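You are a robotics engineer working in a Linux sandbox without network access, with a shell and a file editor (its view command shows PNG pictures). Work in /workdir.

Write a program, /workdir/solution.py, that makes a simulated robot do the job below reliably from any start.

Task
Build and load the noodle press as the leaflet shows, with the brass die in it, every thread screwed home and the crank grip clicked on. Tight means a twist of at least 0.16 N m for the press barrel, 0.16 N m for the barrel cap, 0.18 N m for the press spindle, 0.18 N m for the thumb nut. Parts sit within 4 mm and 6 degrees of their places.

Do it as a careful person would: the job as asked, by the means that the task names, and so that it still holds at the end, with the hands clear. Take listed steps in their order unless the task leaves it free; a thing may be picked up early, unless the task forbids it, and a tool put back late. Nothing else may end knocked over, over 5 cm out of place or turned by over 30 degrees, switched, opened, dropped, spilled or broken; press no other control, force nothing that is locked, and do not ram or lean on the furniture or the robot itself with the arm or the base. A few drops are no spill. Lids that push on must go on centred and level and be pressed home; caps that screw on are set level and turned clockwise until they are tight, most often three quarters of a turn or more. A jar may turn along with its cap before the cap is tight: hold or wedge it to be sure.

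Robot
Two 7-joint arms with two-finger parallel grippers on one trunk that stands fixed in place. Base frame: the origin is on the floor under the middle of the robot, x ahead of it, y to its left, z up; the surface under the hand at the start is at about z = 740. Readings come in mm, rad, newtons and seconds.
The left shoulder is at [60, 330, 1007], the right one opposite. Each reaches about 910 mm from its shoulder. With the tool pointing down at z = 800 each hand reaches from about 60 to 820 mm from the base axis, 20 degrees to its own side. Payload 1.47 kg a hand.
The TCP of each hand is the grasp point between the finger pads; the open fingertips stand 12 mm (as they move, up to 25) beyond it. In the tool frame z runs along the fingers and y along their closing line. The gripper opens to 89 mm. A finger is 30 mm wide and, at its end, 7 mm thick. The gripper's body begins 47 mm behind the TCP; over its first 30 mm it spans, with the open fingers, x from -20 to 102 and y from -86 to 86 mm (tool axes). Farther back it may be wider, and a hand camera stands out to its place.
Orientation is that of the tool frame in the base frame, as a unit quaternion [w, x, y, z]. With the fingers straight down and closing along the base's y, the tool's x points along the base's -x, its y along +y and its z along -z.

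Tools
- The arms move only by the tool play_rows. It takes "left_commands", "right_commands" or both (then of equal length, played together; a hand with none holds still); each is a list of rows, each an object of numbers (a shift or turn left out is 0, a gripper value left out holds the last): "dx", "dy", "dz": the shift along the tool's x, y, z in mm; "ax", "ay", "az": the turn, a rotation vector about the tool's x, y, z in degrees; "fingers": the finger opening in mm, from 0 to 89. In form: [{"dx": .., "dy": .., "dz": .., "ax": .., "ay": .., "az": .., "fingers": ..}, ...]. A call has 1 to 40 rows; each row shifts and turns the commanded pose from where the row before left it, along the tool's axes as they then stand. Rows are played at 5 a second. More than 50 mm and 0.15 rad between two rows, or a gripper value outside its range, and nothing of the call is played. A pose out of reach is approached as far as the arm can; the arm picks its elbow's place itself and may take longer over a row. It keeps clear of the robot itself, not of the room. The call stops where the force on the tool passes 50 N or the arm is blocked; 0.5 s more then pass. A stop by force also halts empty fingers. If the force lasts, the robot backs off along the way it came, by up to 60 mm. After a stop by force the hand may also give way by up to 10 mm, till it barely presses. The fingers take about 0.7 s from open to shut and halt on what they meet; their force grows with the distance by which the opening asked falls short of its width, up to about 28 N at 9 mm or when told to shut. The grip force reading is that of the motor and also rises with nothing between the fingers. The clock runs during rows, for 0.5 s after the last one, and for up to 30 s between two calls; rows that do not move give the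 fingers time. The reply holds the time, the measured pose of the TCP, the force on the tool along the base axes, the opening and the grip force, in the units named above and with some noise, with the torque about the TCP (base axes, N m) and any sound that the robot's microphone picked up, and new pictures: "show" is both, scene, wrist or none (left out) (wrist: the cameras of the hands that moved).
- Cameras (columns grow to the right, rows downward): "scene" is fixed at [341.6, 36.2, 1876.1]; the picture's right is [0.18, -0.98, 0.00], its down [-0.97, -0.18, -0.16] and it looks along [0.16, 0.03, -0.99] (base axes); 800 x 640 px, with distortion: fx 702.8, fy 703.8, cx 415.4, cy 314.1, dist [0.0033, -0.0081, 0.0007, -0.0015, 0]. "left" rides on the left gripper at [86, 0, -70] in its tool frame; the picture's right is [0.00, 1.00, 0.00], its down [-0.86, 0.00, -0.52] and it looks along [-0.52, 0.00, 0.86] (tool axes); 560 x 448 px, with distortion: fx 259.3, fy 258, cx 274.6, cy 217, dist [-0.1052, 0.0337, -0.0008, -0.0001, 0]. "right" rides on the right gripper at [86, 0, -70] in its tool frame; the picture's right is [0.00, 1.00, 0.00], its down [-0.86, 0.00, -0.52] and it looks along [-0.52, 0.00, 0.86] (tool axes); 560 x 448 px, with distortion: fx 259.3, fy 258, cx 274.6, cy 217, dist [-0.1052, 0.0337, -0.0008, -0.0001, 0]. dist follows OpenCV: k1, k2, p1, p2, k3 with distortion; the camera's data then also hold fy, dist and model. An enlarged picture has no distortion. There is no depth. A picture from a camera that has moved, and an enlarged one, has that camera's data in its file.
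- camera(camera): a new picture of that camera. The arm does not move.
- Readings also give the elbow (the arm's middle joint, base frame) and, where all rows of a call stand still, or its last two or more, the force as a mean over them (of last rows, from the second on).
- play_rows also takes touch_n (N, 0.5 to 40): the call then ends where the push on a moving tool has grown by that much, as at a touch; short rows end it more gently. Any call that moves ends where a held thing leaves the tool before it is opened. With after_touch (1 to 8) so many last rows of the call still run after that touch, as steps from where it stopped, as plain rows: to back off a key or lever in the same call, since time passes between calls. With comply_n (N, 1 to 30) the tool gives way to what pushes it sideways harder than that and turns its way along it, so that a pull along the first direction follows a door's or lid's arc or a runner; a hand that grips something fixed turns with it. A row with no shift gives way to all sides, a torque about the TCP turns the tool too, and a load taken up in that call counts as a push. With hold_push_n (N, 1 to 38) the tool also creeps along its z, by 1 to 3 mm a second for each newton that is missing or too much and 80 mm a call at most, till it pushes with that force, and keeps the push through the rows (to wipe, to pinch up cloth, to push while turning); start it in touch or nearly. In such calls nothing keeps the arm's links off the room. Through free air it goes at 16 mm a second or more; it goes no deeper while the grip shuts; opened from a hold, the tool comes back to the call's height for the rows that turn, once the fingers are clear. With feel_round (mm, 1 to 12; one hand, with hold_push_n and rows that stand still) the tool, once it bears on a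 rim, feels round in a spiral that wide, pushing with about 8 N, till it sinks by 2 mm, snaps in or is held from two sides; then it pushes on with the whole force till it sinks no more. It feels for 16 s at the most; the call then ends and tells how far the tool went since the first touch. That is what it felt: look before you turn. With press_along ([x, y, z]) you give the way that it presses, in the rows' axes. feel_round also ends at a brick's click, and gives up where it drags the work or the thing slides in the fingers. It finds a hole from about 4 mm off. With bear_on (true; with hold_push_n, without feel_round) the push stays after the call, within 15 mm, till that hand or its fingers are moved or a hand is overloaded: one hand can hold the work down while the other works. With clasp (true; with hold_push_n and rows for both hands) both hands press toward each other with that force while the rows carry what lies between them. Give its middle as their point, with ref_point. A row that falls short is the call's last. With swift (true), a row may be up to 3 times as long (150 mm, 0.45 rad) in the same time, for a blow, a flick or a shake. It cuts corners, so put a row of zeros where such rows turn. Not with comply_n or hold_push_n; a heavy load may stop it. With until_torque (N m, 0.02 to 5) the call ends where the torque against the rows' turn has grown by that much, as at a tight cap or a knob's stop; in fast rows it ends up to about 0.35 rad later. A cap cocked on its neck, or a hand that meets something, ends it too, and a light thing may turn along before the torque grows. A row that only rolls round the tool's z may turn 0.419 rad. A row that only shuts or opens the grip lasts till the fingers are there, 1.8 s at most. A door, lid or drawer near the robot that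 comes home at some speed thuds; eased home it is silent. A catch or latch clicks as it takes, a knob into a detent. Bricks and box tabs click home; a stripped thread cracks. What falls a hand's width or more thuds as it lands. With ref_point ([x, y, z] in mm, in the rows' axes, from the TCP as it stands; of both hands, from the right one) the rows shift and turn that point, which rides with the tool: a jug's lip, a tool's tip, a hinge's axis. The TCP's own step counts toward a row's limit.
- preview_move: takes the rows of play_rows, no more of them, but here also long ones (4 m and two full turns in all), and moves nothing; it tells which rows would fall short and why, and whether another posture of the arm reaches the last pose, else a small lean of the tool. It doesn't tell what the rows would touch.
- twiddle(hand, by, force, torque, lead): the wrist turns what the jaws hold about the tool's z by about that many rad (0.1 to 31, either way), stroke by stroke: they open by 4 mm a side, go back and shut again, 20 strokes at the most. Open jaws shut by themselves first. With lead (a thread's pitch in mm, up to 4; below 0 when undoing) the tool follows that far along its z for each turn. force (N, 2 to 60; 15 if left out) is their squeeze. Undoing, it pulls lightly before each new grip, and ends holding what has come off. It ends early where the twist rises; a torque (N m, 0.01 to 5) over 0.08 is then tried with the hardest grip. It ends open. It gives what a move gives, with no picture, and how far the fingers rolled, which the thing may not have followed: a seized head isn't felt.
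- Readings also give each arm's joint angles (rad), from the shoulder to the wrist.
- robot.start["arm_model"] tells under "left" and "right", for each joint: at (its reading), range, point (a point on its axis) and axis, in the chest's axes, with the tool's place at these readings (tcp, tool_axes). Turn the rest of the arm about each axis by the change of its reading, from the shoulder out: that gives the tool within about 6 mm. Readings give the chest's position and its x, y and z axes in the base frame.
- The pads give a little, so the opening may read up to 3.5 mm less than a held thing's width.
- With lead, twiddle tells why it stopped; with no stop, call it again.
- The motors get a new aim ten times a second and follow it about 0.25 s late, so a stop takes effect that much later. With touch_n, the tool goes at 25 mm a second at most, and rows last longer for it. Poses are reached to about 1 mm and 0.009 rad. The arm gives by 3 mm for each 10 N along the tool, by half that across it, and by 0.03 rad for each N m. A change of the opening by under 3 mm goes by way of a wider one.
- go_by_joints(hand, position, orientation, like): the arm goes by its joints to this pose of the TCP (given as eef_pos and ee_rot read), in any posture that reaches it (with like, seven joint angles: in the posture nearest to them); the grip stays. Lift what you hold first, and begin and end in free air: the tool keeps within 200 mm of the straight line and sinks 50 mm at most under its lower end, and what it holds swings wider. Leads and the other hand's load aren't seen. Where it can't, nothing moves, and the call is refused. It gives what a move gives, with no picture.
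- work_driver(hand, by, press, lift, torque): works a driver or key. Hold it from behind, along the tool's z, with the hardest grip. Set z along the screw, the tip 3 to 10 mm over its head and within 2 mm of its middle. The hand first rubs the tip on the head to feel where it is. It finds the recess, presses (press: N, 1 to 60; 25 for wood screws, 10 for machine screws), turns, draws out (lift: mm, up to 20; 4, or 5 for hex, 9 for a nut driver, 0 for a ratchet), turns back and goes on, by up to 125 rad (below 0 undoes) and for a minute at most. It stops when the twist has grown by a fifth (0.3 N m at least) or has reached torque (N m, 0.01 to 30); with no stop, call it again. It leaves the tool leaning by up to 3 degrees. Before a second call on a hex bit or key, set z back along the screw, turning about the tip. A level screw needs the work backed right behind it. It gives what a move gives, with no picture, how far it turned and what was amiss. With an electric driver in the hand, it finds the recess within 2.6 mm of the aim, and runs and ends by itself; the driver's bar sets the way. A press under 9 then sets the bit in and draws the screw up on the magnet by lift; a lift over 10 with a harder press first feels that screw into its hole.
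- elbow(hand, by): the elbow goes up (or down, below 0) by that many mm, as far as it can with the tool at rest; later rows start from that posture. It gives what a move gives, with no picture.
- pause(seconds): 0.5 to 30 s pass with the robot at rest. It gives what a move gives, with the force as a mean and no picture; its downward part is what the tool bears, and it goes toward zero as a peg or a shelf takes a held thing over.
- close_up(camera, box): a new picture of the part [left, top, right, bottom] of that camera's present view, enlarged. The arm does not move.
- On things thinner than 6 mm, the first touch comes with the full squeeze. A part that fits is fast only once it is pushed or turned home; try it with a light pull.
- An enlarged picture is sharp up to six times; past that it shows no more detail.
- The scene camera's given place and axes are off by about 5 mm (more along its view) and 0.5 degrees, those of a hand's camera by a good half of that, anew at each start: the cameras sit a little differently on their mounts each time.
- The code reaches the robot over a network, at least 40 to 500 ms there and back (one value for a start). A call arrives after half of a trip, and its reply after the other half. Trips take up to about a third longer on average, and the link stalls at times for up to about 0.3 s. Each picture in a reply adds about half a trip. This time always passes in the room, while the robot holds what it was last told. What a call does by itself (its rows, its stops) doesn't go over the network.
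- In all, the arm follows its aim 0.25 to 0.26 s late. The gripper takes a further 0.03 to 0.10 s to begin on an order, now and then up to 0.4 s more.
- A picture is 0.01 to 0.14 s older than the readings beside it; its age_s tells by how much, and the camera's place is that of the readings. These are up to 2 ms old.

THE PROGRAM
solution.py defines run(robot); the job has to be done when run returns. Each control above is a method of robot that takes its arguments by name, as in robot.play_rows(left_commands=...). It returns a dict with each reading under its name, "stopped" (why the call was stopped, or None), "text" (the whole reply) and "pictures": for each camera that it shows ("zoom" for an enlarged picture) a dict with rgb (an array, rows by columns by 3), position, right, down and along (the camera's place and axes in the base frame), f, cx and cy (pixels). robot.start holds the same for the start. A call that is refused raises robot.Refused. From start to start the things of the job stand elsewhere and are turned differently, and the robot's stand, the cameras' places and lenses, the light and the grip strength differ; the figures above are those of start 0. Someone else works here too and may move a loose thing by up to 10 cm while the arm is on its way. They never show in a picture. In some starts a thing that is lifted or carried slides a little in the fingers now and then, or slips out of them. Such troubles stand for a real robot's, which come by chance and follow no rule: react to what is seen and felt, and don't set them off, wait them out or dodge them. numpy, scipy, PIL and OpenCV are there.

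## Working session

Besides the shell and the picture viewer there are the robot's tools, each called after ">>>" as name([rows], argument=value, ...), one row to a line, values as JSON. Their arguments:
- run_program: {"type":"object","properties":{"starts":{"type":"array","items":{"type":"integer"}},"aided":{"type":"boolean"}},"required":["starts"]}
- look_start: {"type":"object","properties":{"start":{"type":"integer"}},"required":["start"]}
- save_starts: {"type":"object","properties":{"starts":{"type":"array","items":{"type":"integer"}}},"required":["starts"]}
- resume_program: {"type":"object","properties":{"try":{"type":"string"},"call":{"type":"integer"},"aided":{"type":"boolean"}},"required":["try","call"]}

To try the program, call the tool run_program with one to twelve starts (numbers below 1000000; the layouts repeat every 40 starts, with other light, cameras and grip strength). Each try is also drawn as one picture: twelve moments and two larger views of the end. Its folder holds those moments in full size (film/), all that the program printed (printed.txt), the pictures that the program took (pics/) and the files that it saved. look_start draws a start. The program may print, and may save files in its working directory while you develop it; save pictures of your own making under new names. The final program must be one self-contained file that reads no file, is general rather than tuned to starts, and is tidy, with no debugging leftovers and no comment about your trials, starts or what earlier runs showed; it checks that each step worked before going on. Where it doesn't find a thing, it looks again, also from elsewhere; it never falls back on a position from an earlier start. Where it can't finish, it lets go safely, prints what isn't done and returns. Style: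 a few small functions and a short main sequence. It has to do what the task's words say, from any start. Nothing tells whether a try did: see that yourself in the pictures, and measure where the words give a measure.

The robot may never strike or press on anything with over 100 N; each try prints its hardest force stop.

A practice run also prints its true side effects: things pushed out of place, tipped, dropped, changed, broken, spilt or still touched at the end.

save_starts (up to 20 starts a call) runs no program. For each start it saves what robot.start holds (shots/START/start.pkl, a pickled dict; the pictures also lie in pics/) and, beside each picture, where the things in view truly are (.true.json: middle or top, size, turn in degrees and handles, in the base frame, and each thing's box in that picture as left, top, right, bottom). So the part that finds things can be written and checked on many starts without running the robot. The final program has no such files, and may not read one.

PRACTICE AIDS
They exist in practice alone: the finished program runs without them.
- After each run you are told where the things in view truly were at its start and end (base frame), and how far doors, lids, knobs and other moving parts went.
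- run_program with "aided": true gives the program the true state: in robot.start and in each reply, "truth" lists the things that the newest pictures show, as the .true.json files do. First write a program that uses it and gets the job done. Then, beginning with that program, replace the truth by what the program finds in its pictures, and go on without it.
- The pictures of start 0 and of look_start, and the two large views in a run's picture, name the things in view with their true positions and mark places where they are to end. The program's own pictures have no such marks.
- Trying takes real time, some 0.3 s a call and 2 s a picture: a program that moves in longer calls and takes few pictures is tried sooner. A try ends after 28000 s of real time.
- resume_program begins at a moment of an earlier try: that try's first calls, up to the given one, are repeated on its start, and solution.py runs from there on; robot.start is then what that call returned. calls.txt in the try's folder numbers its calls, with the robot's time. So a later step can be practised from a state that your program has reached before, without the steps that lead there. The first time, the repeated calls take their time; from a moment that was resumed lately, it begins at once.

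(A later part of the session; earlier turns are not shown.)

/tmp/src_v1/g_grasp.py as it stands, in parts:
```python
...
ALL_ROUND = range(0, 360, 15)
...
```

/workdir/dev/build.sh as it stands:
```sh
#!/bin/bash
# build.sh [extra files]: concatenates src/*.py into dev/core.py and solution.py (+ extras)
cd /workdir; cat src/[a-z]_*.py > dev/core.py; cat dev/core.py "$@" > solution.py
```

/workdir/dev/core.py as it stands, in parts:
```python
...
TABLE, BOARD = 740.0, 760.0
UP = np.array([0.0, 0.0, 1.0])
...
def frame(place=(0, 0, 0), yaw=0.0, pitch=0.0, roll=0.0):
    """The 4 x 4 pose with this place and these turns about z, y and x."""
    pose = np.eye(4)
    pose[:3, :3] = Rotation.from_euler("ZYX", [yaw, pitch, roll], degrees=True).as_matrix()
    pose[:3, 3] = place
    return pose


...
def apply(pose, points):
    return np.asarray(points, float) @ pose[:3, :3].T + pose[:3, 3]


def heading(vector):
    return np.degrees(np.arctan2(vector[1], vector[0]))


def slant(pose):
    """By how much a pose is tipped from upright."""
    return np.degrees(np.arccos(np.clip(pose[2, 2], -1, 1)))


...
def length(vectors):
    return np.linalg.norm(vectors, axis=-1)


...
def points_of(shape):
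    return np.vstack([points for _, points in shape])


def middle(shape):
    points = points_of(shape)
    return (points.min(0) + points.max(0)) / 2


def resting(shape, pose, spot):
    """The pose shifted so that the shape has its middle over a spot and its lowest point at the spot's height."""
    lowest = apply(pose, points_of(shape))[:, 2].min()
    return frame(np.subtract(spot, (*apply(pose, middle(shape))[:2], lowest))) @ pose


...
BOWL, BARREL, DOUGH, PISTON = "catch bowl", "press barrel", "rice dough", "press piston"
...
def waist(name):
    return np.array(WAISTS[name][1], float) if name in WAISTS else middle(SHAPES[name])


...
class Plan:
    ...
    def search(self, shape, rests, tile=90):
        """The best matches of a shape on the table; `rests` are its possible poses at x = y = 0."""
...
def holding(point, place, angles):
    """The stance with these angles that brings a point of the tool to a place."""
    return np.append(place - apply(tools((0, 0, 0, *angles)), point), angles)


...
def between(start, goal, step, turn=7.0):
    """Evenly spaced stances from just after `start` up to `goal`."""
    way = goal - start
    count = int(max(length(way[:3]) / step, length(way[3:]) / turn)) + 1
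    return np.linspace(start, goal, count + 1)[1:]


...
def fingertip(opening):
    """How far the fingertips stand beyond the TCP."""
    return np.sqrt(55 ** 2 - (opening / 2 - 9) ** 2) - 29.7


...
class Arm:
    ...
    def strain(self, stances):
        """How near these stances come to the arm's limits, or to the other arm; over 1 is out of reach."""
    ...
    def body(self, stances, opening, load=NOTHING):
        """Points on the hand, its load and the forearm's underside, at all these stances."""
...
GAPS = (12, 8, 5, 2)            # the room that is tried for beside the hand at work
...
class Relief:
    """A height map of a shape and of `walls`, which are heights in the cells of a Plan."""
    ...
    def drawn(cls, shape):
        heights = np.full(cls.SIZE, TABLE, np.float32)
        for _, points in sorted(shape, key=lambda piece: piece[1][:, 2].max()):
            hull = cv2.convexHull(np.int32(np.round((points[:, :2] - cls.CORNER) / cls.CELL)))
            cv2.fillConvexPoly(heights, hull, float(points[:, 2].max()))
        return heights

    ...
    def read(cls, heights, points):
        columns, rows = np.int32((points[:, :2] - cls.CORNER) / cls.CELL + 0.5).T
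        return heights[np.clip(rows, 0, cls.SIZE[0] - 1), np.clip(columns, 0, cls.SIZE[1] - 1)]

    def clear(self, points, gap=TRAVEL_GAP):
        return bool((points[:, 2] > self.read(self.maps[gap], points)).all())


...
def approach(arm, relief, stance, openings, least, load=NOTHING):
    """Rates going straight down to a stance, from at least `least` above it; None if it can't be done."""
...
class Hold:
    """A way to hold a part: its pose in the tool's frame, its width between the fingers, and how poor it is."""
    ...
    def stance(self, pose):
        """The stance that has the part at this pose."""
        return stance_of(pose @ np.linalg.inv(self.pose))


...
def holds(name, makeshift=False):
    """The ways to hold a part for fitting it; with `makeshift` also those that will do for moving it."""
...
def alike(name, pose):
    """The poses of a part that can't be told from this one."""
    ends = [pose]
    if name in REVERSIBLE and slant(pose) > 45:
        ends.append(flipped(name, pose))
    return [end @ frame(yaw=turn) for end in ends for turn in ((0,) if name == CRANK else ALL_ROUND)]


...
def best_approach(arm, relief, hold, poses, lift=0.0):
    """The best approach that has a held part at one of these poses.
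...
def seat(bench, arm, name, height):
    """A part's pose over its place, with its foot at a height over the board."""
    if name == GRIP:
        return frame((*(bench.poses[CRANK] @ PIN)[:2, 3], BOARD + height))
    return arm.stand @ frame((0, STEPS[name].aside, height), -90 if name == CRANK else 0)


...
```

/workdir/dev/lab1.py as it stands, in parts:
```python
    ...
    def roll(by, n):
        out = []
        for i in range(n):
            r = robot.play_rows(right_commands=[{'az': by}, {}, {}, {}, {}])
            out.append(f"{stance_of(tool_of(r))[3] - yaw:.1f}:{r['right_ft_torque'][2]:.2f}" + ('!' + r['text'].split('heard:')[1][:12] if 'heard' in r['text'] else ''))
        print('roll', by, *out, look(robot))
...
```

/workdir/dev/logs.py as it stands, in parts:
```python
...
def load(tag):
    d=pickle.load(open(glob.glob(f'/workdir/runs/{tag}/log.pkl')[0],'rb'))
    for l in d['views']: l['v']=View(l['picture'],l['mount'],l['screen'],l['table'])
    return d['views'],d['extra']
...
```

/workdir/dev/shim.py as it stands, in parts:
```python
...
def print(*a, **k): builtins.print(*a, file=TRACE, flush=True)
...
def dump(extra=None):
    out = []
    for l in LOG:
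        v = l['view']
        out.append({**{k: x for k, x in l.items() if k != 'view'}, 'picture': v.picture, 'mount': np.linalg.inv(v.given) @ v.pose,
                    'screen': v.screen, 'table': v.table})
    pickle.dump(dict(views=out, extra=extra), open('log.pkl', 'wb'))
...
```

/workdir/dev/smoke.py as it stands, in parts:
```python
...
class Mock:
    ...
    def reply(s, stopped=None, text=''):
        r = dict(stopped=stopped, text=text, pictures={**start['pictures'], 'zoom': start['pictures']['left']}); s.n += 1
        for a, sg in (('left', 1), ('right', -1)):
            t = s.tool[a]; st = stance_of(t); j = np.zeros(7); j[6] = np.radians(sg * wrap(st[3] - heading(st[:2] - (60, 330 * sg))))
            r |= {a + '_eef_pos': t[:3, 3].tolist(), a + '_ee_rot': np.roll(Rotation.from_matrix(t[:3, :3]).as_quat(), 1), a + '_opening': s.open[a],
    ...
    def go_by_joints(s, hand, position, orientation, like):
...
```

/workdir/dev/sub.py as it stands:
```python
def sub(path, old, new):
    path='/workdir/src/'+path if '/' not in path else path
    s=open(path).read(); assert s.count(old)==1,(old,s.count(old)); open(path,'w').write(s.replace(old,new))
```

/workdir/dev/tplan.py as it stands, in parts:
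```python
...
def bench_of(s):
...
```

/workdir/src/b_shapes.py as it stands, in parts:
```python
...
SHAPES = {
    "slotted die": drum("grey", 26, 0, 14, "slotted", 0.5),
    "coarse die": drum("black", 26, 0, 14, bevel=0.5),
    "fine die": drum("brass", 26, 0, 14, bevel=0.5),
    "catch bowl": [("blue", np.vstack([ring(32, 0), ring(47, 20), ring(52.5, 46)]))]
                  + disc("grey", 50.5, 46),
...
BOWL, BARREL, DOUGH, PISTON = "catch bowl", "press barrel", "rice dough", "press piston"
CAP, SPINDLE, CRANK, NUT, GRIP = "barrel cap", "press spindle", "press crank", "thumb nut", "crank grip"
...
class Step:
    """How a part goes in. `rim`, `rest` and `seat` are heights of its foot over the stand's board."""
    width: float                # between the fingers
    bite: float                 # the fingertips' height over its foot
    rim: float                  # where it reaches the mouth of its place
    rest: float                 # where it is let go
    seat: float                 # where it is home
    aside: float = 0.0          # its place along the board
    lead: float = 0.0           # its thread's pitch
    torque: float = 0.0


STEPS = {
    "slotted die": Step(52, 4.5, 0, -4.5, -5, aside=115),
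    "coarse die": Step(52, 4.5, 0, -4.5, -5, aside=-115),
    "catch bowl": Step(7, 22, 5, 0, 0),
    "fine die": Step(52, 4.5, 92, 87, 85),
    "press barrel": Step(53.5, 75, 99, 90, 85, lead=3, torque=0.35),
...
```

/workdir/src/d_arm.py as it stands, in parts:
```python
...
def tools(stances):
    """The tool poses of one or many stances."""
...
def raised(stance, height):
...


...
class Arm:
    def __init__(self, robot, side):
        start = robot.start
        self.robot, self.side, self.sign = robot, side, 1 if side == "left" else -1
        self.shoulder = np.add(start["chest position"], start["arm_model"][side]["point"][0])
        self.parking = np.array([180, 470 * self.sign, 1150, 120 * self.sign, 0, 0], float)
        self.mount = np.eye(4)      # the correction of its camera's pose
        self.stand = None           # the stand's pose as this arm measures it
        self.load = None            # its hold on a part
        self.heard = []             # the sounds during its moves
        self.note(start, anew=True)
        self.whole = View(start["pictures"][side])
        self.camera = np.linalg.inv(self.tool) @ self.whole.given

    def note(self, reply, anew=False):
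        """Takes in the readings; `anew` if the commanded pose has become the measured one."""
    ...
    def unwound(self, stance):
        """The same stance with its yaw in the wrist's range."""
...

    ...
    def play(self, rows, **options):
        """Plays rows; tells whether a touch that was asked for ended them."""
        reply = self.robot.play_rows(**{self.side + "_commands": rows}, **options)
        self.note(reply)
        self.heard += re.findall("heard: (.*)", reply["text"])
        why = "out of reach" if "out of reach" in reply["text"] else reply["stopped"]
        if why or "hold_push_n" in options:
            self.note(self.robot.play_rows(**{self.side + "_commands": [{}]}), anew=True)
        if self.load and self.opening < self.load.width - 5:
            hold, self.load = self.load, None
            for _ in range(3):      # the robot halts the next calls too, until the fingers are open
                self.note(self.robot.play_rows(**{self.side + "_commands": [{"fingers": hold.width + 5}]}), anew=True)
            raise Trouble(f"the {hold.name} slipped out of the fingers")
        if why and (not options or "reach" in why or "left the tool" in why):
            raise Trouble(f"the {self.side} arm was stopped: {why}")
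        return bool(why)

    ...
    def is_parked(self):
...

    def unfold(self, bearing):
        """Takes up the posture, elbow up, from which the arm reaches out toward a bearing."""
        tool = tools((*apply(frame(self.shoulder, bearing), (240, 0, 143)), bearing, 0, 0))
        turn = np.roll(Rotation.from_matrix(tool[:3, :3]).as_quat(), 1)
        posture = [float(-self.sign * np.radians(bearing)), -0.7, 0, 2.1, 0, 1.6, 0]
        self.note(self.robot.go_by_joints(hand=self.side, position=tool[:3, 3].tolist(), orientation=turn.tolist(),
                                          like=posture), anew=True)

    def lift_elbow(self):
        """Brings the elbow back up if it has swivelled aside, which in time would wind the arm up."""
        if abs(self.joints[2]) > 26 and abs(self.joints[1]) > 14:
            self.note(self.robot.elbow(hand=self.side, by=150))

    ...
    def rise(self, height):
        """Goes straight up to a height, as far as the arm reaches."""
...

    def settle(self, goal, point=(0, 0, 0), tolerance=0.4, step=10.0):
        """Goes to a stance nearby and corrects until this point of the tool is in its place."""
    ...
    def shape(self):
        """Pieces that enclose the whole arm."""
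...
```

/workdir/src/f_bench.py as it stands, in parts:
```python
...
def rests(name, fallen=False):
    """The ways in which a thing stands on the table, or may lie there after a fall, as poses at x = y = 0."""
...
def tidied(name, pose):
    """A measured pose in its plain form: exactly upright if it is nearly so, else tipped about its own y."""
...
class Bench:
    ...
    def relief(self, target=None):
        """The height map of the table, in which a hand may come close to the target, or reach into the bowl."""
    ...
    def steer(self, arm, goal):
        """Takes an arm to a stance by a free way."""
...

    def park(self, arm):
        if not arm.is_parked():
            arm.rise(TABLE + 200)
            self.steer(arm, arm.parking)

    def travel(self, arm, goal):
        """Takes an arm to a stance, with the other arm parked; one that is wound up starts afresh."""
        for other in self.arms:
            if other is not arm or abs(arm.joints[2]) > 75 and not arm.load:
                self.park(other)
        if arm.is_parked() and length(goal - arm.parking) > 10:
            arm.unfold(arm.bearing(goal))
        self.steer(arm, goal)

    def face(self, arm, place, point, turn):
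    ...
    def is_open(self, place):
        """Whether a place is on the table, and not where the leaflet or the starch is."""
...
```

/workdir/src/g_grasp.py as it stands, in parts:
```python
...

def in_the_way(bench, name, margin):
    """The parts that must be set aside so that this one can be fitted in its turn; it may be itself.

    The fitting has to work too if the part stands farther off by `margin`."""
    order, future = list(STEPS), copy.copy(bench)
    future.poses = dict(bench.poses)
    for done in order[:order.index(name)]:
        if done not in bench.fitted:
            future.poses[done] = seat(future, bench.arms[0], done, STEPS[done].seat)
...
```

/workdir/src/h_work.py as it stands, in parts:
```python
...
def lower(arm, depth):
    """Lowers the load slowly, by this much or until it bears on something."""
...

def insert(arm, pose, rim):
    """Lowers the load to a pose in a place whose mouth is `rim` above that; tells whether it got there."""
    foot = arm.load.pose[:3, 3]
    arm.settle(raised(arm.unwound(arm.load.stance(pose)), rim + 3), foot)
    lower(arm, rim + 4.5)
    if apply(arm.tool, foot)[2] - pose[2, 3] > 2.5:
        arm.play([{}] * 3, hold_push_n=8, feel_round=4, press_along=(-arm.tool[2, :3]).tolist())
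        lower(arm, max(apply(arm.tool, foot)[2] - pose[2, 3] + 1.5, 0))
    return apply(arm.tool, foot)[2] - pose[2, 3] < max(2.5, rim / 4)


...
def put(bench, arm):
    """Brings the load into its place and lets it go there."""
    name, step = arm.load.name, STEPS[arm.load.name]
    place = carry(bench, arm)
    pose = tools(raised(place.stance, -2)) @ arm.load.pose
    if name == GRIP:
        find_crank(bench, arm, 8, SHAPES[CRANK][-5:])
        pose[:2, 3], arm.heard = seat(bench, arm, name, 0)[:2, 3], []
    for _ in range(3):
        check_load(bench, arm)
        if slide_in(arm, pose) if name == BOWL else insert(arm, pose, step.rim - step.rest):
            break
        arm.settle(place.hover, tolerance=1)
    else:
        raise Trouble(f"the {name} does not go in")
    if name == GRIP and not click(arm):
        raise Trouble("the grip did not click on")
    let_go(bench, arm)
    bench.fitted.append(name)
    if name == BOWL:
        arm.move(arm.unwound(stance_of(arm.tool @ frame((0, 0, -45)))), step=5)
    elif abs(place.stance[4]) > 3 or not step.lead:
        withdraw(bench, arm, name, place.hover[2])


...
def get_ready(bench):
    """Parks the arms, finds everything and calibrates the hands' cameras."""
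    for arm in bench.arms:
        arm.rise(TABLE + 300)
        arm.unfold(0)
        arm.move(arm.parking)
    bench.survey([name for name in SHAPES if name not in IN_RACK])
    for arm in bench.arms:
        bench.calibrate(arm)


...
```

View /workdir/runs/041_start23/film.png

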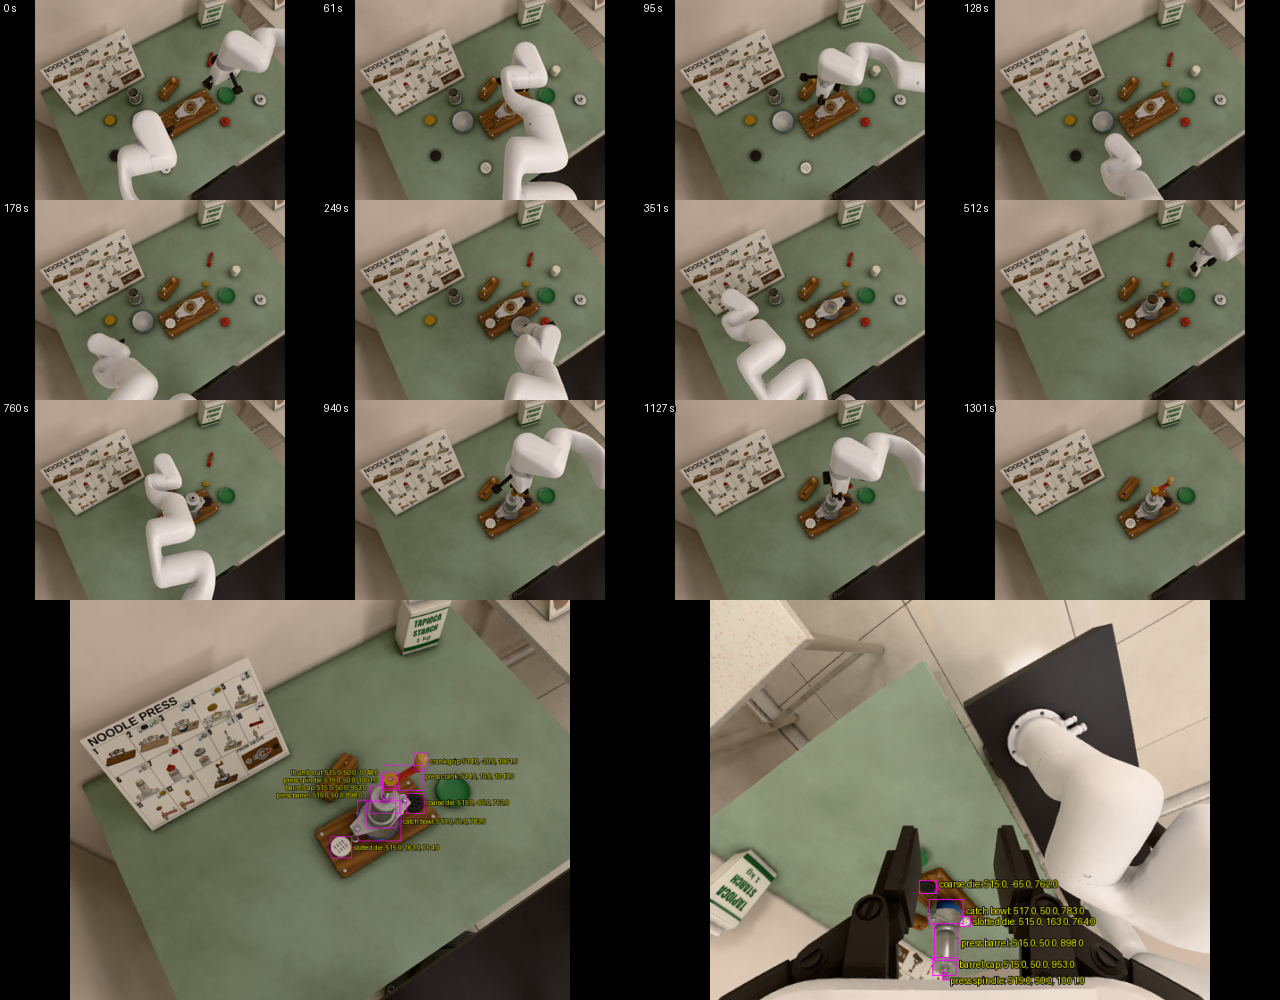

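```bash
cd /workdir; python - <<'E'
import re,glob,collections,numpy as np
D=collections.defaultdict(list)
for f in sorted(glob.glob('runs/03[5-9]*/trace.txt')+glob.glob('runs/040*/trace.txt')):
    name=None; feel=0; tilt=0
    for l in open(f):
        if l.startswith('take'): name=' '.join(l.split()[4:6])
        if l.startswith('insert'): feel=0; tilt=float(re.findall(r'-?\d+\.',l)[-2])
        if 'feel_round' in l: feel=1
        m=re.match(r'\s+inserted (\w+) \[(.*?)\] aim \[(.*?)\]',l)
        if m:
            e=np.array(m[2].split(),float)-np.array(m[3].split(),float); D[name].append((round(e[2],1),feel,m[1][0],tilt))
for n,v in D.items(): print(n,len(v),' '.join(f"{a}{'f'*b}{'F'*(c=='F')}" for a,b,c,t in sorted(v)))
E
sed -n '/^take.*slotted/,/^take.*bowl/p' runs/040_start53/trace.txt | cut -c1-200; sed -n 60,100p runs/041_start23/calls.txt | tr '\n' ' '
```

```text
slotted die 36 -0.5 -0.4 -0.3 -0.2 -0.2 -0.2 -0.2 -0.2 -0.1 -0.1 0.0 0.0 0.1 0.1 0.1 0.1f 0.2 0.2 0.3 0.3 0.3 0.4 0.5 0.5 0.5 0.5 0.5f 0.5f 0.6 0.7f 0.8 0.8 0.9 1.2 1.9 2.0
coarse die 36 -0.8 -0.7 -0.6 -0.6 -0.5 -0.5 -0.4 -0.3 -0.3 -0.3 -0.3 -0.2 -0.2 -0.2 -0.1 -0.1 -0.1 0.0 0.0 0.0 0.1 0.1 0.1 0.1 0.2 0.2 0.2 0.3 0.3 0.3 0.4 0.5 0.5 0.6 0.8 1.7
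fine die 35 -0.7f 0.0 0.2 0.3 0.3 0.3 0.4 0.4 0.4 0.5 0.5 0.5 0.5 0.5 0.5f 0.6 0.6 0.6 0.6 0.6 0.7 0.7 0.8 0.8 0.9 1.0 1.0 1.0 1.0 1.1 1.1 1.2f 1.5 1.6 1.6
press barrel 35 -0.6 -0.6 -0.3 -0.3 -0.2 -0.2 -0.1 -0.1 -0.1 -0.1 0.0 0.0 0.0 0.1 0.1 0.1 0.1 0.2 0.2 0.2 0.3 0.3 0.3 0.3 0.3 0.4 0.4 0.5 0.5 0.7 0.7 0.7 0.9 0.9 1.4
rice dough 35 -4.9f -4.1f -3.6 -3.3 -3.2 -3.1 -2.9 -2.9 -2.9 -2.9 -2.8 -2.7 -2.6 -2.4 -2.3 -2.3 -2.3 -2.2 -2.1 -2.0 -2.0 -2.0 -2.0 -2.0 -2.0 -1.9 -1.9 -1.7 -1.7 -1.6 -1.6 -1.3 -1.3 -1.2 -1.0
press piston 35 -17.4f -17.3f -17.0f -16.7f -2.9 -2.8 -2.7 -2.4 -2.4 -2.2 -2.1 -2.0 -2.0 -2.0 -1.9 -1.9 -1.9 -1.8 -1.8 -1.8 -1.6 -1.6 -1.5 -1.5 -1.4 -1.4 -1.3 -1.3 -1.3 -1.2 -1.0 -0.8 -0.7 -0.2 -0.2
barrel cap 37 0.4f 0.5 0.5 0.5f 0.6 0.6 0.6 0.6 0.7 0.7 0.7 0.7 0.8 0.8 0.8 0.8 0.8 0.8 0.8 0.8 0.8 0.9 0.9 0.9 1.0 1.1 1.2 1.2 1.2 1.3 1.6 1.7 2.0 2.4 2.5fF 2.9fF 3.2fF
press spindle 35 -0.4 -0.4 -0.4 -0.3 -0.3 -0.3 -0.2 -0.2 -0.2 -0.2 -0.2 -0.2 -0.2 -0.2 -0.2 -0.1 -0.1 -0.1 -0.1 -0.1 -0.1 0.0 0.0 0.0 0.0 0.0 0.0 0.0 0.1 0.1 0.2 0.2 0.3 0.3 1.6
press crank 23 -6.5f -1.9f -1.4f -1.3 -1.3 -0.5f -0.3 -0.3 -0.3 -0.3 -0.3 -0.2 -0.2 -0.2f -0.2f -0.1 -0.1 -0.1 -0.1 0.0 0.1 0.5 0.7
thumb nut 22 -1.5 -0.7f -0.5 -0.5f -0.3 -0.3 -0.3 -0.2 -0.2 -0.2 -0.2 -0.1 -0.1 -0.1 -0.1 0.0 0.0 0.0 0.0 0.1 0.1 0.8
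crank grip 21 -1.4 -1.3 0.1 0.1 0.2 0.2 0.2 0.3 0.3 0.3 0.3 0.3 0.3 0.4 0.5 0.5 0.5 0.6 0.7 1.1 1.9
take t113 r235 #44 slotted die
 see#14 t148 take slotted die q0.62 mid[381.6  12.7 747. ] yaw0 change[0.2 0.4] T[382, 13, 747] yaw-98 tilt0 z[740, 754]
  took left [381.  14. 799. -45.  15.   0.] 50.9 J [ 0.7  0.1  0.1  2.5 -0.   0.2  0. ]
 see#15 t172 check_load slotted die q0.62 mid[515.3  64.6 891.7] yaw-75 change[2.6] T[515, 65, 892] yaw-129 tilt0 z[885, 899]
insert t172 r303 #74 left [514.  65. 916. -75.  15.   0.]
  inserted True [515.8  63.8 755.6] aim [514.7  64.4 755.5] J [ 0.5  0.4 -0.   2.2  0.5  0.4 -1.2]
 see#16 t196 is_home slotted die q0.61 mid[515.1  63.2 762. ] yaw-0 change[ 0.3 -1.2] T[516, 64, 762] yaw-129 tilt0 z[755, 769]
take t196 r336 #88 coarse die
 see#18 t227 take coarse die q0.56 mid[335.1 154.8 747. ] yaw0 change[-1.3 -1.5] T[334, 154, 747] yaw-94 tilt0 z[740, 754]
  took right [335. 155. 796.  60.   0.   0.] 51.3 J [ 1.   0.5  0.   1.9 -0.   0.8  0. ]
 see#19 t254 check_load coarse die q0.51 mid[ 513.8 -164.4  893.6] yaw-90 change[3.8] T[514, -163, 893] yaw117 tilt0 z[886, 900]
insert t254 r403 #117 right [ 515. -165.  913.  -90.   -0.   -0.]
  inserted True [ 514.7 -165.6  755.1] aim [ 514.7 -164.9  755.5] J [ 0.6  0.4 -0.3  2.2  0.2  0.6  1.8]
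 see#20 t274 is_home coarse die q0.52 mid[ 514.7 -164.7  762. ] yaw-0 change[-0.1  0.2] T[515, -165, 762] yaw117 tilt0 z[755, 769]
take t274 r428 #127 catch bowl
60 138.9 s play_rows 61 139.9 s play_rows 62 140.9 s play_rows 63 141.9 s play_rows 64 143.4 s play_rows 65 144.8 s play_rows 66 145.8 s play_rows 67 149.0 s play_rows 68 150.0 s play_rows 69 150.1 s close_up 70 153.7 s play_rows 71 154.7 s play_rows 72 155.7 s play_rows 73 158.2 s play_rows 74 158.9 s play_rows 75 159.9 s play_rows 76 161.3 s play_rows 77 163.7 s play_rows 78 167.4 s play_rows 79 168.2 s play_rows 80 168.3 s close_up 81 171.7 s play_rows 82 174.3 s play_rows 83 175.1 s play_rows 84 175.2 s camera 85 178.1 s play_rows 86 179.1 s play_rows 87 180.1 s play_rows 88 181.1 s play_rows 89 181.2 s close_up 90 182.6 s play_rows 91 183.6 s play_rows 92 185.8 s play_rows 93 186.8 s play_rows 94 187.8 s play_rows 95 188.8 s play_rows 96 189.8 s play_rows 97 191.3 s play_rows 98 192.7 s play_rows 99 193.7 s play_rows 100 198.3 s play_rows 
```

```bash
cd /workdir/dev; cat > /tmp/e.py <<'E'
from sub import sub
sub('d_arm.py', '''    def unfold(self, bearing):
        """Takes up the posture, elbow up, from which the arm reaches out toward a bearing."""
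        tool = tools((*apply(frame(self.shoulder, bearing), (240, 0, 143)), bearing, 0, 0))
        turn = np.roll(Rotation.from_matrix(tool[:3, :3]).as_quat(), 1)
        posture = [float(-self.sign * np.radians(bearing)), -0.7, 0, 2.1, 0, 1.6, 0]
        self.note(self.robot.go_by_joints(hand=self.side, position=tool[:3, 3].tolist(), orientation=turn.tolist(),
                                          like=posture), anew=True)

    def lift_elbow(self):
        """Brings the elbow back up if it has swivelled aside, which in time would wind the arm up."""
        if abs(self.joints[2]) > 26 and abs(self.joints[1]) > 14:
''', '''    def poised(self, toward, distance=240):
        """The stance high over the table that lies this far from the shoulder toward a place."""
        bearing = self.bearing(toward)
        return np.array([*apply(frame(self.shoulder, bearing), (distance, 0, 143)), bearing, 0, 0])

    def unfold(self, stance):
        """Goes to a poised stance by the joints, into the posture with the elbow up."""
        turn = np.roll(Rotation.from_matrix(tools(stance)[:3, :3]).as_quat(), 1)
        posture = [float(-self.sign * np.radians(stance[3])), -0.7, 0, 2.1, 0, 1.6, 0]
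        self.note(self.robot.go_by_joints(hand=self.side, position=stance[:3].tolist(), orientation=turn.tolist(),
                                          like=posture), anew=True)
        self.stalled = False

    def lift_elbow(self):
        """Brings the elbow back up if it has swivelled aside, which in time would wind the arm up."""
        if 26 < abs(self.joints[2]) < 80 and abs(self.joints[1]) > 14:
''')
sub('d_arm.py', '''        self.heard = []             # the sounds during its moves
''', '''        self.heard = []             # the sounds during its moves
        self.stalled = False        # whether it has fallen short in its present posture
''')
sub('d_arm.py', '''        why = "out of reach" if "out of reach" in reply["text"] else reply["stopped"]
''', '''        short = "out of reach" in reply["text"]
        why, self.stalled = "out of reach" if short else reply["stopped"], self.stalled or short
''')
sub('d_arm.py', '''(not options or "reach" in why or''', '''(not options or short or''')
sub('f_bench.py', '''    def park(self, arm):
        if not arm.is_parked():
            arm.rise(TABLE + 200)
            self.steer(arm, arm.parking)

    def travel(self, arm, goal):
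        """Takes an arm to a stance, with the other arm parked; one that is wound up starts afresh."""
        for other in self.arms:
            if other is not arm or abs(arm.joints[2]) > 75 and not arm.load:
                self.park(other)
        if arm.is_parked() and length(goal - arm.parking) > 10:
            arm.unfold(arm.bearing(goal))
        self.steer(arm, goal)
''', '''    def untwist(self, arm):
        """Gives a wound-up arm its usual posture again. With the upper arm upright, the hand hardly moves for that."""
        if arm.stalled or abs(arm.joints[2]) > 75:
            self.steer(arm, arm.poised(arm.stance, 466))
            arm.unfold(arm.stance)

    def park(self, arm):
        if not arm.is_parked():
            arm.rise(TABLE + 200)
            self.untwist(arm)
            self.steer(arm, arm.parking)

    def travel(self, arm, goal):
        """Takes an arm to a stance, with the other arm parked."""
        self.park(next(other for other in self.arms if other is not arm))
        if arm.is_parked() and length(goal - arm.parking) > 10:
            arm.unfold(arm.poised(goal))
        self.untwist(arm)
        self.steer(arm, goal)
''')
sub('h_work.py', '''        arm.unfold(0)
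''', '''        arm.unfold(arm.poised(arm.shoulder + (1, 0, 0)))
''')
sub('h_work.py', '''def insert(arm, pose, rim):
    """Lowers the load to a pose in a place whose mouth is `rim` above that; tells whether it got there."""
    foot = arm.load.pose[:3, 3]
    arm.settle(raised(arm.unwound(arm.load.stance(pose)), rim + 3), foot)
    lower(arm, rim + 4.5)
    if apply(arm.tool, foot)[2] - pose[2, 3] > 2.5:
        arm.play([{}] * 3, hold_push_n=8, feel_round=4, press_along=(-arm.tool[2, :3]).tolist())
        lower(arm, max(apply(arm.tool, foot)[2] - pose[2, 3] + 1.5, 0))
    return apply(arm.tool, foot)[2] - pose[2, 3] < max(2.5, rim / 4)
''', '''def insert(arm, pose, step):
    """Lowers the load through the mouth of its place to a pose, feeling for it if need be; tells whether it got there."""
    foot, depth = arm.load.pose[:3, 3], step.rim - step.rest

    def shortfall():
        return apply(arm.tool, foot)[2] - pose[2, 3]

    arm.settle(raised(arm.unwound(arm.load.stance(pose)), depth + 3), foot)
    lower(arm, depth + 4.5)
    if shortfall() > step.leeway:
        arm.play([{}] * 3, hold_push_n=8, feel_round=4, press_along=(-arm.tool[2, :3]).tolist())
        lower(arm, max(shortfall() + 1.5, 0))
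    return shortfall() < max(step.leeway, depth / 4, 1.5)
''')
sub('h_work.py', 'insert(arm, pose, step.rim - step.rest)', 'insert(arm, pose, step)')
sub('b_shapes.py', '''    lead: float = 0.0 ''', '''    leeway: float = 2.5         # by how much it may stop short and yet not be caught on the mouth
    lead: float = 0.0 ''')
sub('b_shapes.py', 'aside=115)', 'aside=115, leeway=1)')
sub('b_shapes.py', 'aside=-115)', 'aside=-115, leeway=1)')
E
export PYTHONPATH=$PYTHONPATH:.; python /tmp/e.py; cd ..; bash dev/build.sh
cat > dev/tfall3.py <<'E'
"""offline Monte Carlo: can a part that fell on its way be taken? tfall3.py SEED STARTS [FILE of cases to redo]"""
from tplan import *
import random
def cases(seed, starts):
    rng=np.random.default_rng(seed)
    for s in starts:
        b=bench_of(s)
        for n,st in STEPS.items():
            src=b.poses.pop(n)[:3,3]; dst=seat(b,b.arms[0],n,0)[:3,3]
            room_=2*cv2.distanceTransform(np.uint8(Relief.drawn(b.shape(b.poses)) == TABLE), cv2.DIST_L2, 5)
            for k in range(2):
                R=rests(n,True); flat='die' in n or n in (BOWL,CAP,NUT)
                for _ in range(300):
                    p=src+(dst-src)*max(0,rng.uniform(-.5,1))+rng.normal(0,55,3); p[2]=0
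                    u=rng.random()
                    rest=R[0] if u<(0.6 if flat else 0.25) or n==BOWL or 'die' in n else R[len(rests(n))] if flat else R[rng.integers(len(rests(n))+1,len(R))]
                    pose=frame(p,rng.uniform(0,360))@rest
                    if Relief.read(room_,apply(pose,points_of(SHAPES[n]))).min()>0 and b.is_open(p+TABLE*UP): break
                else: continue
                b.poses[n]=tidied(n,pose); yield s,n,b; del b.poses[n]
            b.poses[n]=seat(b,b.arms[0],n,st.seat); b.fitted.append(n); b.racked.discard(n)
def pickable(b,n):
    rel=b.relief(n)
    return any(best_approach(a,rel,h,alike(n,b.poses[n])) for h in holds(n,True) for a in b.arms)
def judge(b,n):
    if pickable(b,n): return 'ok'
    keep=b.poses; b.poses={k:v for k,v in keep.items() if k==n or k in b.fitted or k not in STEPS or k==SPINDLE}
    r=pickable(b,n); b.poses=keep
    return 'clear' if r else 'NONE'
if __name__=='__main__':
    out=[]; count={}
    for s,n,b in cases(int(sys.argv[1]),eval(sys.argv[2])):
        r=judge(b,n); count[r]=count.get(r,0)+1
        if r=='NONE':
            P=b.poses[n]; c=apply(P,middle(SHAPES[n]))
            print(s,n,c[:2],'rel',(c-b.poses['stand'][:3,3])[:2],'rack',round(length((c-b.poses['rack'][:3,3])[:2])),'slant %.0f axis %.0f'%(slant(P),heading(P[:3,2])),flush=True)
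            out.append((s,n,dict(b.poses),list(b.fitted))); pickle.dump(out,open(f'/tmp/none{sys.argv[1]}.pkl','wb'))
    print(count)
E
cd dev; export OMP_NUM_THREADS=1; (timeout 560 python tfall3.py 1 "range(0,30,2)" > /tmp/f1.txt 2>&1 & timeout 560 python tfall3.py 2 "range(1,30,2)" > /tmp/f2.txt 2>&1; wait); cat /tmp/f1.txt /tmp/f2.txt
```

```text
0 barrel cap [853. 128.] rel [338.  78.] rack 240 slant 0 axis 0
0 thumb nut [696.  85.] rel [181.  35.] rack 91 slant 180 axis -78
2 press spindle [470. 103.] rel [-95.   3.] rack 300 slant 90 axis -80
4 rice dough [823.  81.] rel [308.  31.] rack 175 slant 0 axis 0
4 press spindle [763.  -8.] rel [248. -58.] rack 71 slant 90 axis 107
4 press crank [ 224. -323.] rel [-291. -373.] rack 554 slant 100 axis -26
6 press spindle [ 611. -344.] rel [  96. -244.] rack 69 slant 90 axis 106
6 crank grip [ 690. -296.] rel [ 175. -196.] rack 54 slant 90 axis -81
8 press barrel [745.  93.] rel [230. 143.] rack 269 slant 95 axis 69
8 crank grip [ 605. -202.] rel [  90. -152.] rack 66 slant 90 axis -160
10 fine die [864.  11.] rel [349.  61.] rack 300 slant 0 axis 0
10 press spindle [ 589. -237.] rel [  74. -187.] rack 71 slant 90 axis -96
10 crank grip [ 697. -191.] rel [ 182. -141.] rack 52 slant 90 axis 115
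12 press barrel [863.  51.] rel [298.  51.] rack 221 slant 95 axis 106
16 press spindle [613. -61.] rel [ 98. -61.] rack 71 slant 90 axis -111
16 press crank [619. -37.] rel [104. -37.] rack 85 slant 100 axis -18
16 crank grip [722. -95.] rel [207. -95.] rack 56 slant 90 axis 133
18 press barrel [872. 117.] rel [307. 167.] rack 332 slant 95 axis -113
18 press spindle [735. -87.] rel [170. -37.] rack 87 slant 90 axis -39
18 press crank [ 889. -361.] rel [ 324. -311.] rack 273 slant 100 axis -139
18 thumb nut [648. -75.] rel [ 83. -25.] rack 103 slant 0 axis 0
18 crank grip [665. -75.] rel [100. -25.] rack 96 slant 90 axis -0
20 press barrel [948. -43.] rel [333.  57.] rack 288 slant 95 axis -171
20 press piston [705. -67.] rel [90. 33.] rack 193 slant 90 axis 118
20 barrel cap [ 926. -222.] rel [ 311. -122.] rack 176 slant 0 axis 0
20 press spindle [ 747. -154.] rel [132. -54.] rack 100 slant 90 axis -155
20 press crank [ 746. -134.] rel [131. -34.] rack 120 slant 100 axis -168
20 thumb nut [ 708. -115.] rel [ 93. -15.] rack 146 slant 0 axis 0
20 crank grip [740. -69.] rel [125.  31.] rack 185 slant 90 axis -160
26 fine die [878. -25.] rel [313.  75.] rack 294 slant 0 axis 0
26 press crank [ 808. -204.] rel [ 243. -104.] rack 138 slant 100 axis -10
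28 press spindle [ 751. -301.] rel [ 186. -151.] rack 59 slant 90 axis 129
28 press crank [ 658. -150.] rel [93.  0.] rack 147 slant 100 axis -161
{'ok': 325, 'NONE': 33, 'clear': 2}
1 crank grip [ 602. -151.] rel [  87. -101.] rack 66 slant 90 axis 68
3 crank grip [ 684. -256.] rel [ 169. -156.] rack 54 slant 90 axis 72
3 crank grip [ 530. -264.] rel [  15. -164.] rack 131 slant 90 axis -174
5 press spindle [ 760. -134.] rel [245. -84.] rack 61 slant 90 axis 105
5 crank grip [608. -70.] rel [ 93. -20.] rack 138 slant 90 axis -99
7 slotted die [819. 281.] rel [304. 281.] rack 503 slant 0 axis 0
7 thumb nut [605. -53.] rel [ 90. -53.] rack 131 slant 180 axis 81
13 press crank [753. -97.] rel [238. -47.] rack 132 slant 100 axis 125
15 rice dough [ 916. -202.] rel [ 351. -202.] rack 242 slant 90 axis -28
21 fine die [863.  70.] rel [298. 170.] rack 267 slant 0 axis 0
21 press spindle [ 776. -129.] rel [211. -29.] rack 72 slant 90 axis -93
21 press crank [ 915. -221.] rel [ 350. -121.] rack 222 slant 100 axis 105
21 press crank [ 915. -149.] rel [350. -49.] rack 209 slant 100 axis 111
21 thumb nut [ 683. -189.] rel [118. -89.] rack 49 slant 0 axis 0
21 crank grip [ 655. -165.] rel [ 90. -65.] rack 54 slant 90 axis -87
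21 crank grip [ 671. -169.] rel [106. -69.] rack 42 slant 90 axis 104
23 fine die [838. 399.] rel [323. 349.] rack 367 slant 0 axis 0
27 press spindle [724.  23.] rel [159. -77.] rack 81 slant 90 axis 173
{'ok': 338, 'NONE': 18, 'clear': 4}
```

```bash
cd /workdir; python - <<'E'
import re,glob,os
seen=set()
for f in sorted(glob.glob('runs/0[2-4]*/trace.txt')):
    L=open(f).read().split('\n'); tag=f.split('/')[1]
    if any(l.startswith('DROP') for l in L): continue
    for i,l in enumerate(L):
        if l.startswith('!!') and 'slipped' in l:
            name=l[7:].split(' slipped')[0]
            took=next((x for x in L[i::-1] if x.startswith('  took')),'')
            stop=next((x for x in L[i::-1] if 'left the tool' in x),'')
            loc=[x for x in L[i:i+14] if 'locate' in x or 'is_home' in x]
            m=re.search(r'\[(.*?)\]',took); h=re.findall(r'\[(.*?)\]',stop)
            key=(tag[4:],name)
            if key in seen: continue
            seen.add(key)
            print(tag,name,'| took',m and ' '.join(m[1].split()[:3]),'| hand',h and h[1],'|',loc and loc[0].split('T[')[-1],'|',[x[:40] for x in L if x.startswith('END')][0].split('events')[-1] if any(x.startswith('END') for x in L) else '')
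E
grep -h slipped runs/041*/printed.txt
```

```text
027_start1 barrel cap | took 800. -288. 818. | hand 374.6, -374.8, 807.6 | 366, -379, 754] yaw-101 tilt0 z[740, 768] |  4 BAD grip[-6
027_start1 press spindle | took 366. -380. 808. | hand 374.6, -374.8, 807.6 | 661, -66, 799] yaw-97 tilt0 z[746, 853] |  4 BAD grip[-6
027_start46 barrel cap | took 785. -122. 811. | hand 651.3, -160.9, 968.9 | 760, -183, 754] yaw-105 tilt0 z[740, 768] |  1 GOOD crank 
028_start41 thumb nut | took 734. -177. 799. | hand 639.8, -123.8, 1020.1 | [] | 
028_start46 press spindle | took 785. -122. 811. | hand [] | [] | 
028_start5 press crank | took 640. -22. 823. | hand [] | [] | END RuntimeError('dev time limit') t1107
029_start42 press piston | took 439. -204. 817. | hand 348.2, 74.7, 828.5 | 417, 110, 755] yaw10 tilt0 z[740, 771] |  6 BAD piston[
029_start49 coarse die | took 677. 360. 799. | hand 568.5, 38.8, 911.9 | 622, 181, 747] yaw155 tilt0 z[740, 754] |  3 BAD grip[4 
029_start49 catch bowl | took 576. 437. 833. | hand 454.5, 287.8, 933.8 | 511, 422, 763] yaw141 tilt0 z[740, 786] |  3 BAD grip[4 
029_start49 barrel cap | took 288. -58. 815. | hand 454.5, 287.8, 933.8 | 582, -345, 754] yaw64 tilt0 z[740, 768] |  3 BAD grip[4 
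029_start54 barrel cap | took 668. -328. 815. | hand 650.9, -26.3, 808.3 | 650, -24, 754] yaw71 tilt0 z[740, 768] |  2 GOOD crank 
036_start123 coarse die | took 540. 297. 799. | hand [] | 609, 142, 747] yaw-59 tilt0 z[740, 754] |  2 BAD grip[-4
036_start178 press crank | took 699. -122. 897. | hand [] | 375, -4, 759] yaw150 tilt0 z[740, 779] |  2 BAD grip[-4
036_start215 press barrel | took 800. -249. 826. | hand 601.0, 273.3, 886.3 | 693, 229, 772] yaw69 tilt95 z[718, 825] |  2 BAD grip[-6
036_start216 slotted die | took 615. 407. 796. | hand 561.5, 247.5, 861.3 | 603, 368, 747] yaw80 tilt0 z[740, 754] |  7 BAD die[  9
039_start166 slotted die | took 617. 225. 796. | hand 516.6, 21.4, 910.0 | 559, 81, 747] yaw86 tilt0 z[740, 754] | END TypeError("can't multiply sequence b
039_start166 press piston | took 305. -166. 841. | hand 516.6, 21.4, 910.0 | 638, -401, 755] yaw-6 tilt0 z[740, 771] | END TypeError("can't multiply sequence b
039_start200 fine die | took 484. 483. 796. | hand 551.0, 230.3, 949.2 | 527, 323, 747] yaw149 tilt0 z[740, 754] | END TypeError("can't multiply sequence b
039_start208 fine die | took 637. -37. 796. | hand 624.0, -38.4, 916.7 | 636, -36, 747] yaw-78 tilt0 z[740, 754] | END TypeError("can't multiply sequence b
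039_start216 press piston | took 647. -259. 815. | hand 647.3, -258.9, 995.1 | 633, -283, 755] yaw-41 tilt0 z[740, 771] | END TypeError("can't multiply sequence b
040_start127 barrel cap | took 623. -349. 815. | hand [] | 743, -282, 754] yaw-89 tilt0 z[740, 768] |  1 GOOD crank 
040_start175 slotted die | took 602. 383. 796. | hand 567.0, 114.6, 795.7 | 546, 116, 766] yaw94 tilt9 z[755, 777] |  7 BAD crank[ 
040_start175 thumb nut | took 412. -397. 799. | hand 566.3, 0.5, 1107.8 | 271, 67, 7] yaw179 tilt0 z[0, 15] |  7 BAD crank[ 
040_start200 press piston | took 341. -232. 841. | hand 542.0, 273.0, 928.7 | 700, -209, 755] yaw44 tilt0 z[740, 771] |  2 GOOD crank 
040_start208 barrel cap | took 722. -11. 811. | hand 513.5, -50.2, 1010.3 | 515, -50, 957] yaw158 tilt0 z[943, 971] |  1 GOOD crank 
040_start211 barrel cap | took 674. -194. 808. | hand 628.9, -115.6, 1009.6 | 802, -289, 754] yaw163 tilt0 z[740, 768] |  3 GOOD crank 
040_start211 press crank | took 700. -2. 900. | hand 628.9, -115.6, 1009.6 | 323, -136, 759] yaw-122 tilt0 z[740, 779] |  3 GOOD crank 
040_start211 thumb nut | took 852. -153. 803. | hand 843.3, -148.7, 937.1 | 725, -150, 747] yaw102 tilt0 z[740, 755] |  3 GOOD crank 
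Trying again, because the rice dough slipped out of the fingers.
Trying again, because the fine die slipped out of the fingers.
Trying again, because the press barrel slipped out of the fingers.
```

```bash
cd /workdir/dev; cat > /tmp/e.py <<'E'
from sub import sub
sub('g_grasp.py', '''def in_the_way(bench''', '''def shoves(bench, name):
    """Ways of pushing a part over the table with the shut fingers, as (approach, shift)."""
    outline, relief = apply(bench.poses[name], points_of(SHAPES[name])), bench.relief(name)
    ground = Relief.drawn(bench.shape(set(bench.poses) - {name}))
    centre = np.append(apply(bench.poses[name], middle(SHAPES[name]))[:2], outline[:, 2].min() + 4)
    for distance, direction in itertools.product((50, 100), sorted(ALL_ROUND, key=lambda turn: abs(turn - 180))):
        along = frame(yaw=direction)[:3, 0]
        track = (outline + np.linspace(8, distance, 8)[:, None, None] * along).reshape(-1, 3)
        if not bench.is_open(centre + (distance + 30) * along) or any(track[:, 2] + 3 < Relief.read(ground, track)):
            continue
        start, ways = centre + (((outline - centre) @ along).min() - 22) * along, []
        for arm, turn, tilt in itertools.product(bench.arms, range(-135, 136, 45), (0, 20, 40)):
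            tip = (-15 * (tilt > 0), 0, fingertip(0))
            way = approach(arm, relief, holding(tip, start, (arm.bearing(start) + turn, tilt, 0)), [0], 40)
            stroke = way and between(way.stance, way.stance + (*(distance + 12) * along, 0, 0, 0), 15)
            if way and arm.strain(stroke) < 1 and bench.relief_without(name).clear(arm.body(stroke, 0), GAPS[-1]):
                ways.append(way)
        if ways:
            yield min(ways, key=cost), distance * along


def in_the_way(bench''')
E
cp ../src/g_grasp.py /tmp/g_grasp.bak
cat > tshove.py <<'E'
from tfall3 import *
def shoves(bench, name):
    outline, relief = apply(bench.poses[name], points_of(SHAPES[name])), bench.relief(name)
    rest = copy.copy(bench); rest.poses = {k: v for k, v in bench.poses.items() if k != name}; bare = rest.relief()
    ground = Relief.drawn(bench.shape(set(bench.poses) - {name}))
    centre = np.append(apply(bench.poses[name], middle(SHAPES[name]))[:2], outline[:, 2].min() + 4)
    for distance, direction in itertools.product((50, 100), sorted(ALL_ROUND, key=lambda turn: abs(turn - 180))):
        along = frame(yaw=direction)[:3, 0]
        track = (outline + np.linspace(8, distance, 8)[:, None, None] * along).reshape(-1, 3)
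        if not bench.is_open(centre + (distance + 30) * along) or any(track[:, 2] + 3 < Relief.read(ground, track)):
            continue
        start, ways = centre + (((outline - centre) @ along).min() - 22) * along, []
        for arm, turn, tilt in itertools.product(bench.arms, range(-135, 136, 45), (0, 20, 40)):
            way = approach(arm, relief, holding((0, 0, fingertip(0)), start + tilt / 4 * UP, (arm.bearing(start) + turn, tilt, 0)), [0], 40)
            if way is None: continue
            stroke = between(way.stance, way.stance + (*(distance + 12) * along, 0, 0, 0), 15)
            if arm.strain(stroke) < 1 and bare.clear(arm.body(stroke, 0), GAPS[-1]):
                ways.append(way)
        if ways:
            yield min(ways, key=cost), distance * along
if __name__=='__main__':
  last=None
  for s,n,poses,fitted in pickle.load(open(sys.argv[1],'rb')):
    if s!=last: b=bench_of(s); last=s
    b.poses,b.fitted=dict(poses),fitted; t=time.time(); S=list(shoves(b,n)); res='NO'
    for way,shift in S:
        b.poses[n]=frame(shift)@poses[n]
        if pickable(b,n): res=f'yes {shift[:2]} {way.stance[3:]}'; break
    print(s,n,apply(poses[n],middle(SHAPES[n]))[:2],round(slant(poses[n])),len(S),res,round(time.time()-t),flush=True)
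E
export OMP_NUM_THREADS=1; cp /tmp/none1.pkl /tmp/none2.pkl .; (timeout 560 python tshove.py none1.pkl > /tmp/f1.txt 2>&1 & timeout 560 python tshove.py none2.pkl > /tmp/f2.txt 2>&1; wait); cat /tmp/f1.txt /tmp/f2.txt
```

```text
0 barrel cap [853. 128.] 0 0 NO 0
0 thumb nut [696.  85.] 180 7 yes [-43.  25.] [-67.  40.   0.] 1
2 press spindle [470. 103.] 90 6 yes [-13. -48.] [ 5. 40.  0.] 1
4 rice dough [823.  81.] 0 3 NO 2
4 press spindle [763.  -8.] 90 0 NO 0
4 press crank [ 224. -323.] 100 0 NO 0
6 press spindle [ 611. -344.] 90 3 yes [-35.  35.] [129.  20.   0.] 1
6 crank grip [ 690. -296.] 90 0 NO 0
8 press barrel [745.  93.] 95 6 NO 2
8 crank grip [ 605. -202.] 90 6 yes [-13. -48.] [62. 40.  0.] 0
10 fine die [864.  11.] 0 0 NO 0
10 press spindle [ 589. -237.] 90 1 NO 1
10 crank grip [ 697. -191.] 90 5 yes [ -0. -50.] [106.  40.   0.] 1
12 press barrel [863.  51.] 95 5 NO 2
16 press spindle [613. -61.] 90 3 yes [  -0. -100.] [122.  20.   0.] 1
16 press crank [619. -37.] 100 2 yes [ 0. 50.] [67. 40.  0.] 0
16 crank grip [722. -95.] 90 4 yes [ 0. 50.] [106.  20.   0.] 1
18 press barrel [872. 117.] 95 15 NO 4
18 press spindle [735. -87.] 90 1 yes [ 35. -35.] [-75.  40.   0.] 0
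18 press crank [ 889. -361.] 100 30 yes [-35. -35.] [ 0. 40.  0.] 1
18 thumb nut [648. -75.] 0 0 NO 0
18 crank grip [665. -75.] 90 0 NO 0
20 press barrel [948. -43.] 95 0 NO 0
20 press piston [705. -67.] 90 0 NO 0
20 barrel cap [ 926. -222.] 0 0 NO 0
20 press spindle [ 747. -154.] 90 0 NO 0
20 press crank [ 746. -134.] 100 2 NO 1
20 thumb nut [ 708. -115.] 0 2 yes [13. 48.] [106.  40.   0.] 1
20 crank grip [740. -69.] 90 11 yes [-25.  43.] [-77.  40.   0.] 1
26 fine die [878. -25.] 0 0 NO 0
26 press crank [ 808. -204.] 100 39 yes [-48. -13.] [55. 40.  0.] 1
28 press spindle [ 751. -301.] 90 3 yes [ 26. -97.] [8. 0. 0.] 1
28 press crank [ 658. -150.] 100 0 NO 0
1 crank grip [ 602. -151.] 90 0 NO 0
3 crank grip [ 684. -256.] 90 5 yes [-25. -43.] [100.  20.   0.] 1
3 crank grip [ 530. -264.] 90 2 yes [-100.    0.] [ 7. 20.  0.] 1
5 press spindle [ 760. -134.] 90 1 NO 1
5 crank grip [608. -70.] 90 5 yes [13. 48.] [112.  40.   0.] 1
7 slotted die [819. 281.] 0 0 NO 0
7 thumb nut [605. -53.] 180 4 yes [13. 48.] [-128.   40.    0.] 1
13 press crank [753. -97.] 100 13 yes [-35.  35.] [60. 40.  0.] 1
15 rice dough [ 916. -202.] 90 2 NO 2
21 fine die [863.  70.] 0 3 yes [ 0. 50.] [-21.  40.   0.] 0
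21 press spindle [ 776. -129.] 90 0 NO 1
21 press crank [ 915. -221.] 100 13 NO 3
21 press crank [ 915. -149.] 100 1 NO 1
21 thumb nut [ 683. -189.] 0 0 NO 0
21 crank grip [ 655. -165.] 90 0 NO 0
21 crank grip [ 671. -169.] 90 0 NO 0
23 fine die [838. 399.] 0 0 NO 0
27 press spindle [724.  23.] 90 0 NO 0
```

```bash
cd /workdir/dev; cat > t_d.py <<'E'
from tfall3 import *
import core
b=bench_of(20)
for n in list(STEPS)[:5]: b.poses[n]=seat(b,b.arms[0],n,STEPS[n].seat); b.fitted.append(n)
def ends():
    for tilt in (0,):
        yield Hold(DOUGH, np.linalg.inv(tools(holding((0,0,fingertip(58)-7), waist(DOUGH), (0,0,90)))), 58)
for p in ((810,-98),(780,-98),(850,-120),(760,-60)):
  out=[]
  for yaw in range(0,180,15):
    b.poses[DOUGH]=tidied(DOUGH,resting(SHAPES[DOUGH],frame(yaw=yaw,pitch=90),(*p,740))); rel=b.relief(DOUGH)
    e=any(best_approach(a,rel,h,alike(DOUGH,b.poses[DOUGH])) for h in ends() for a in b.arms)
    out.append(f"{yaw}:{int(pickable(b,DOUGH))}{int(e)}")
  print(p,*out)
E
OMP_NUM_THREADS=1 python t_d.py
```

```text
(810, -98) 0:00 15:00 30:11 45:11 60:10 75:00 90:00 105:00 120:10 135:10 150:10 165:00
(780, -98) 0:00 15:01 30:00 45:10 60:10 75:00 90:00 105:10 120:10 135:10 150:10 165:10
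(850, -120) 0:00 15:00 30:00 45:10 60:00 75:00 90:00 105:00 120:00 135:00 150:00 165:00
(760, -60) 0:01 15:01 30:01 45:01 60:11 75:10 90:10 105:10 120:10 135:10 150:10 165:10
```

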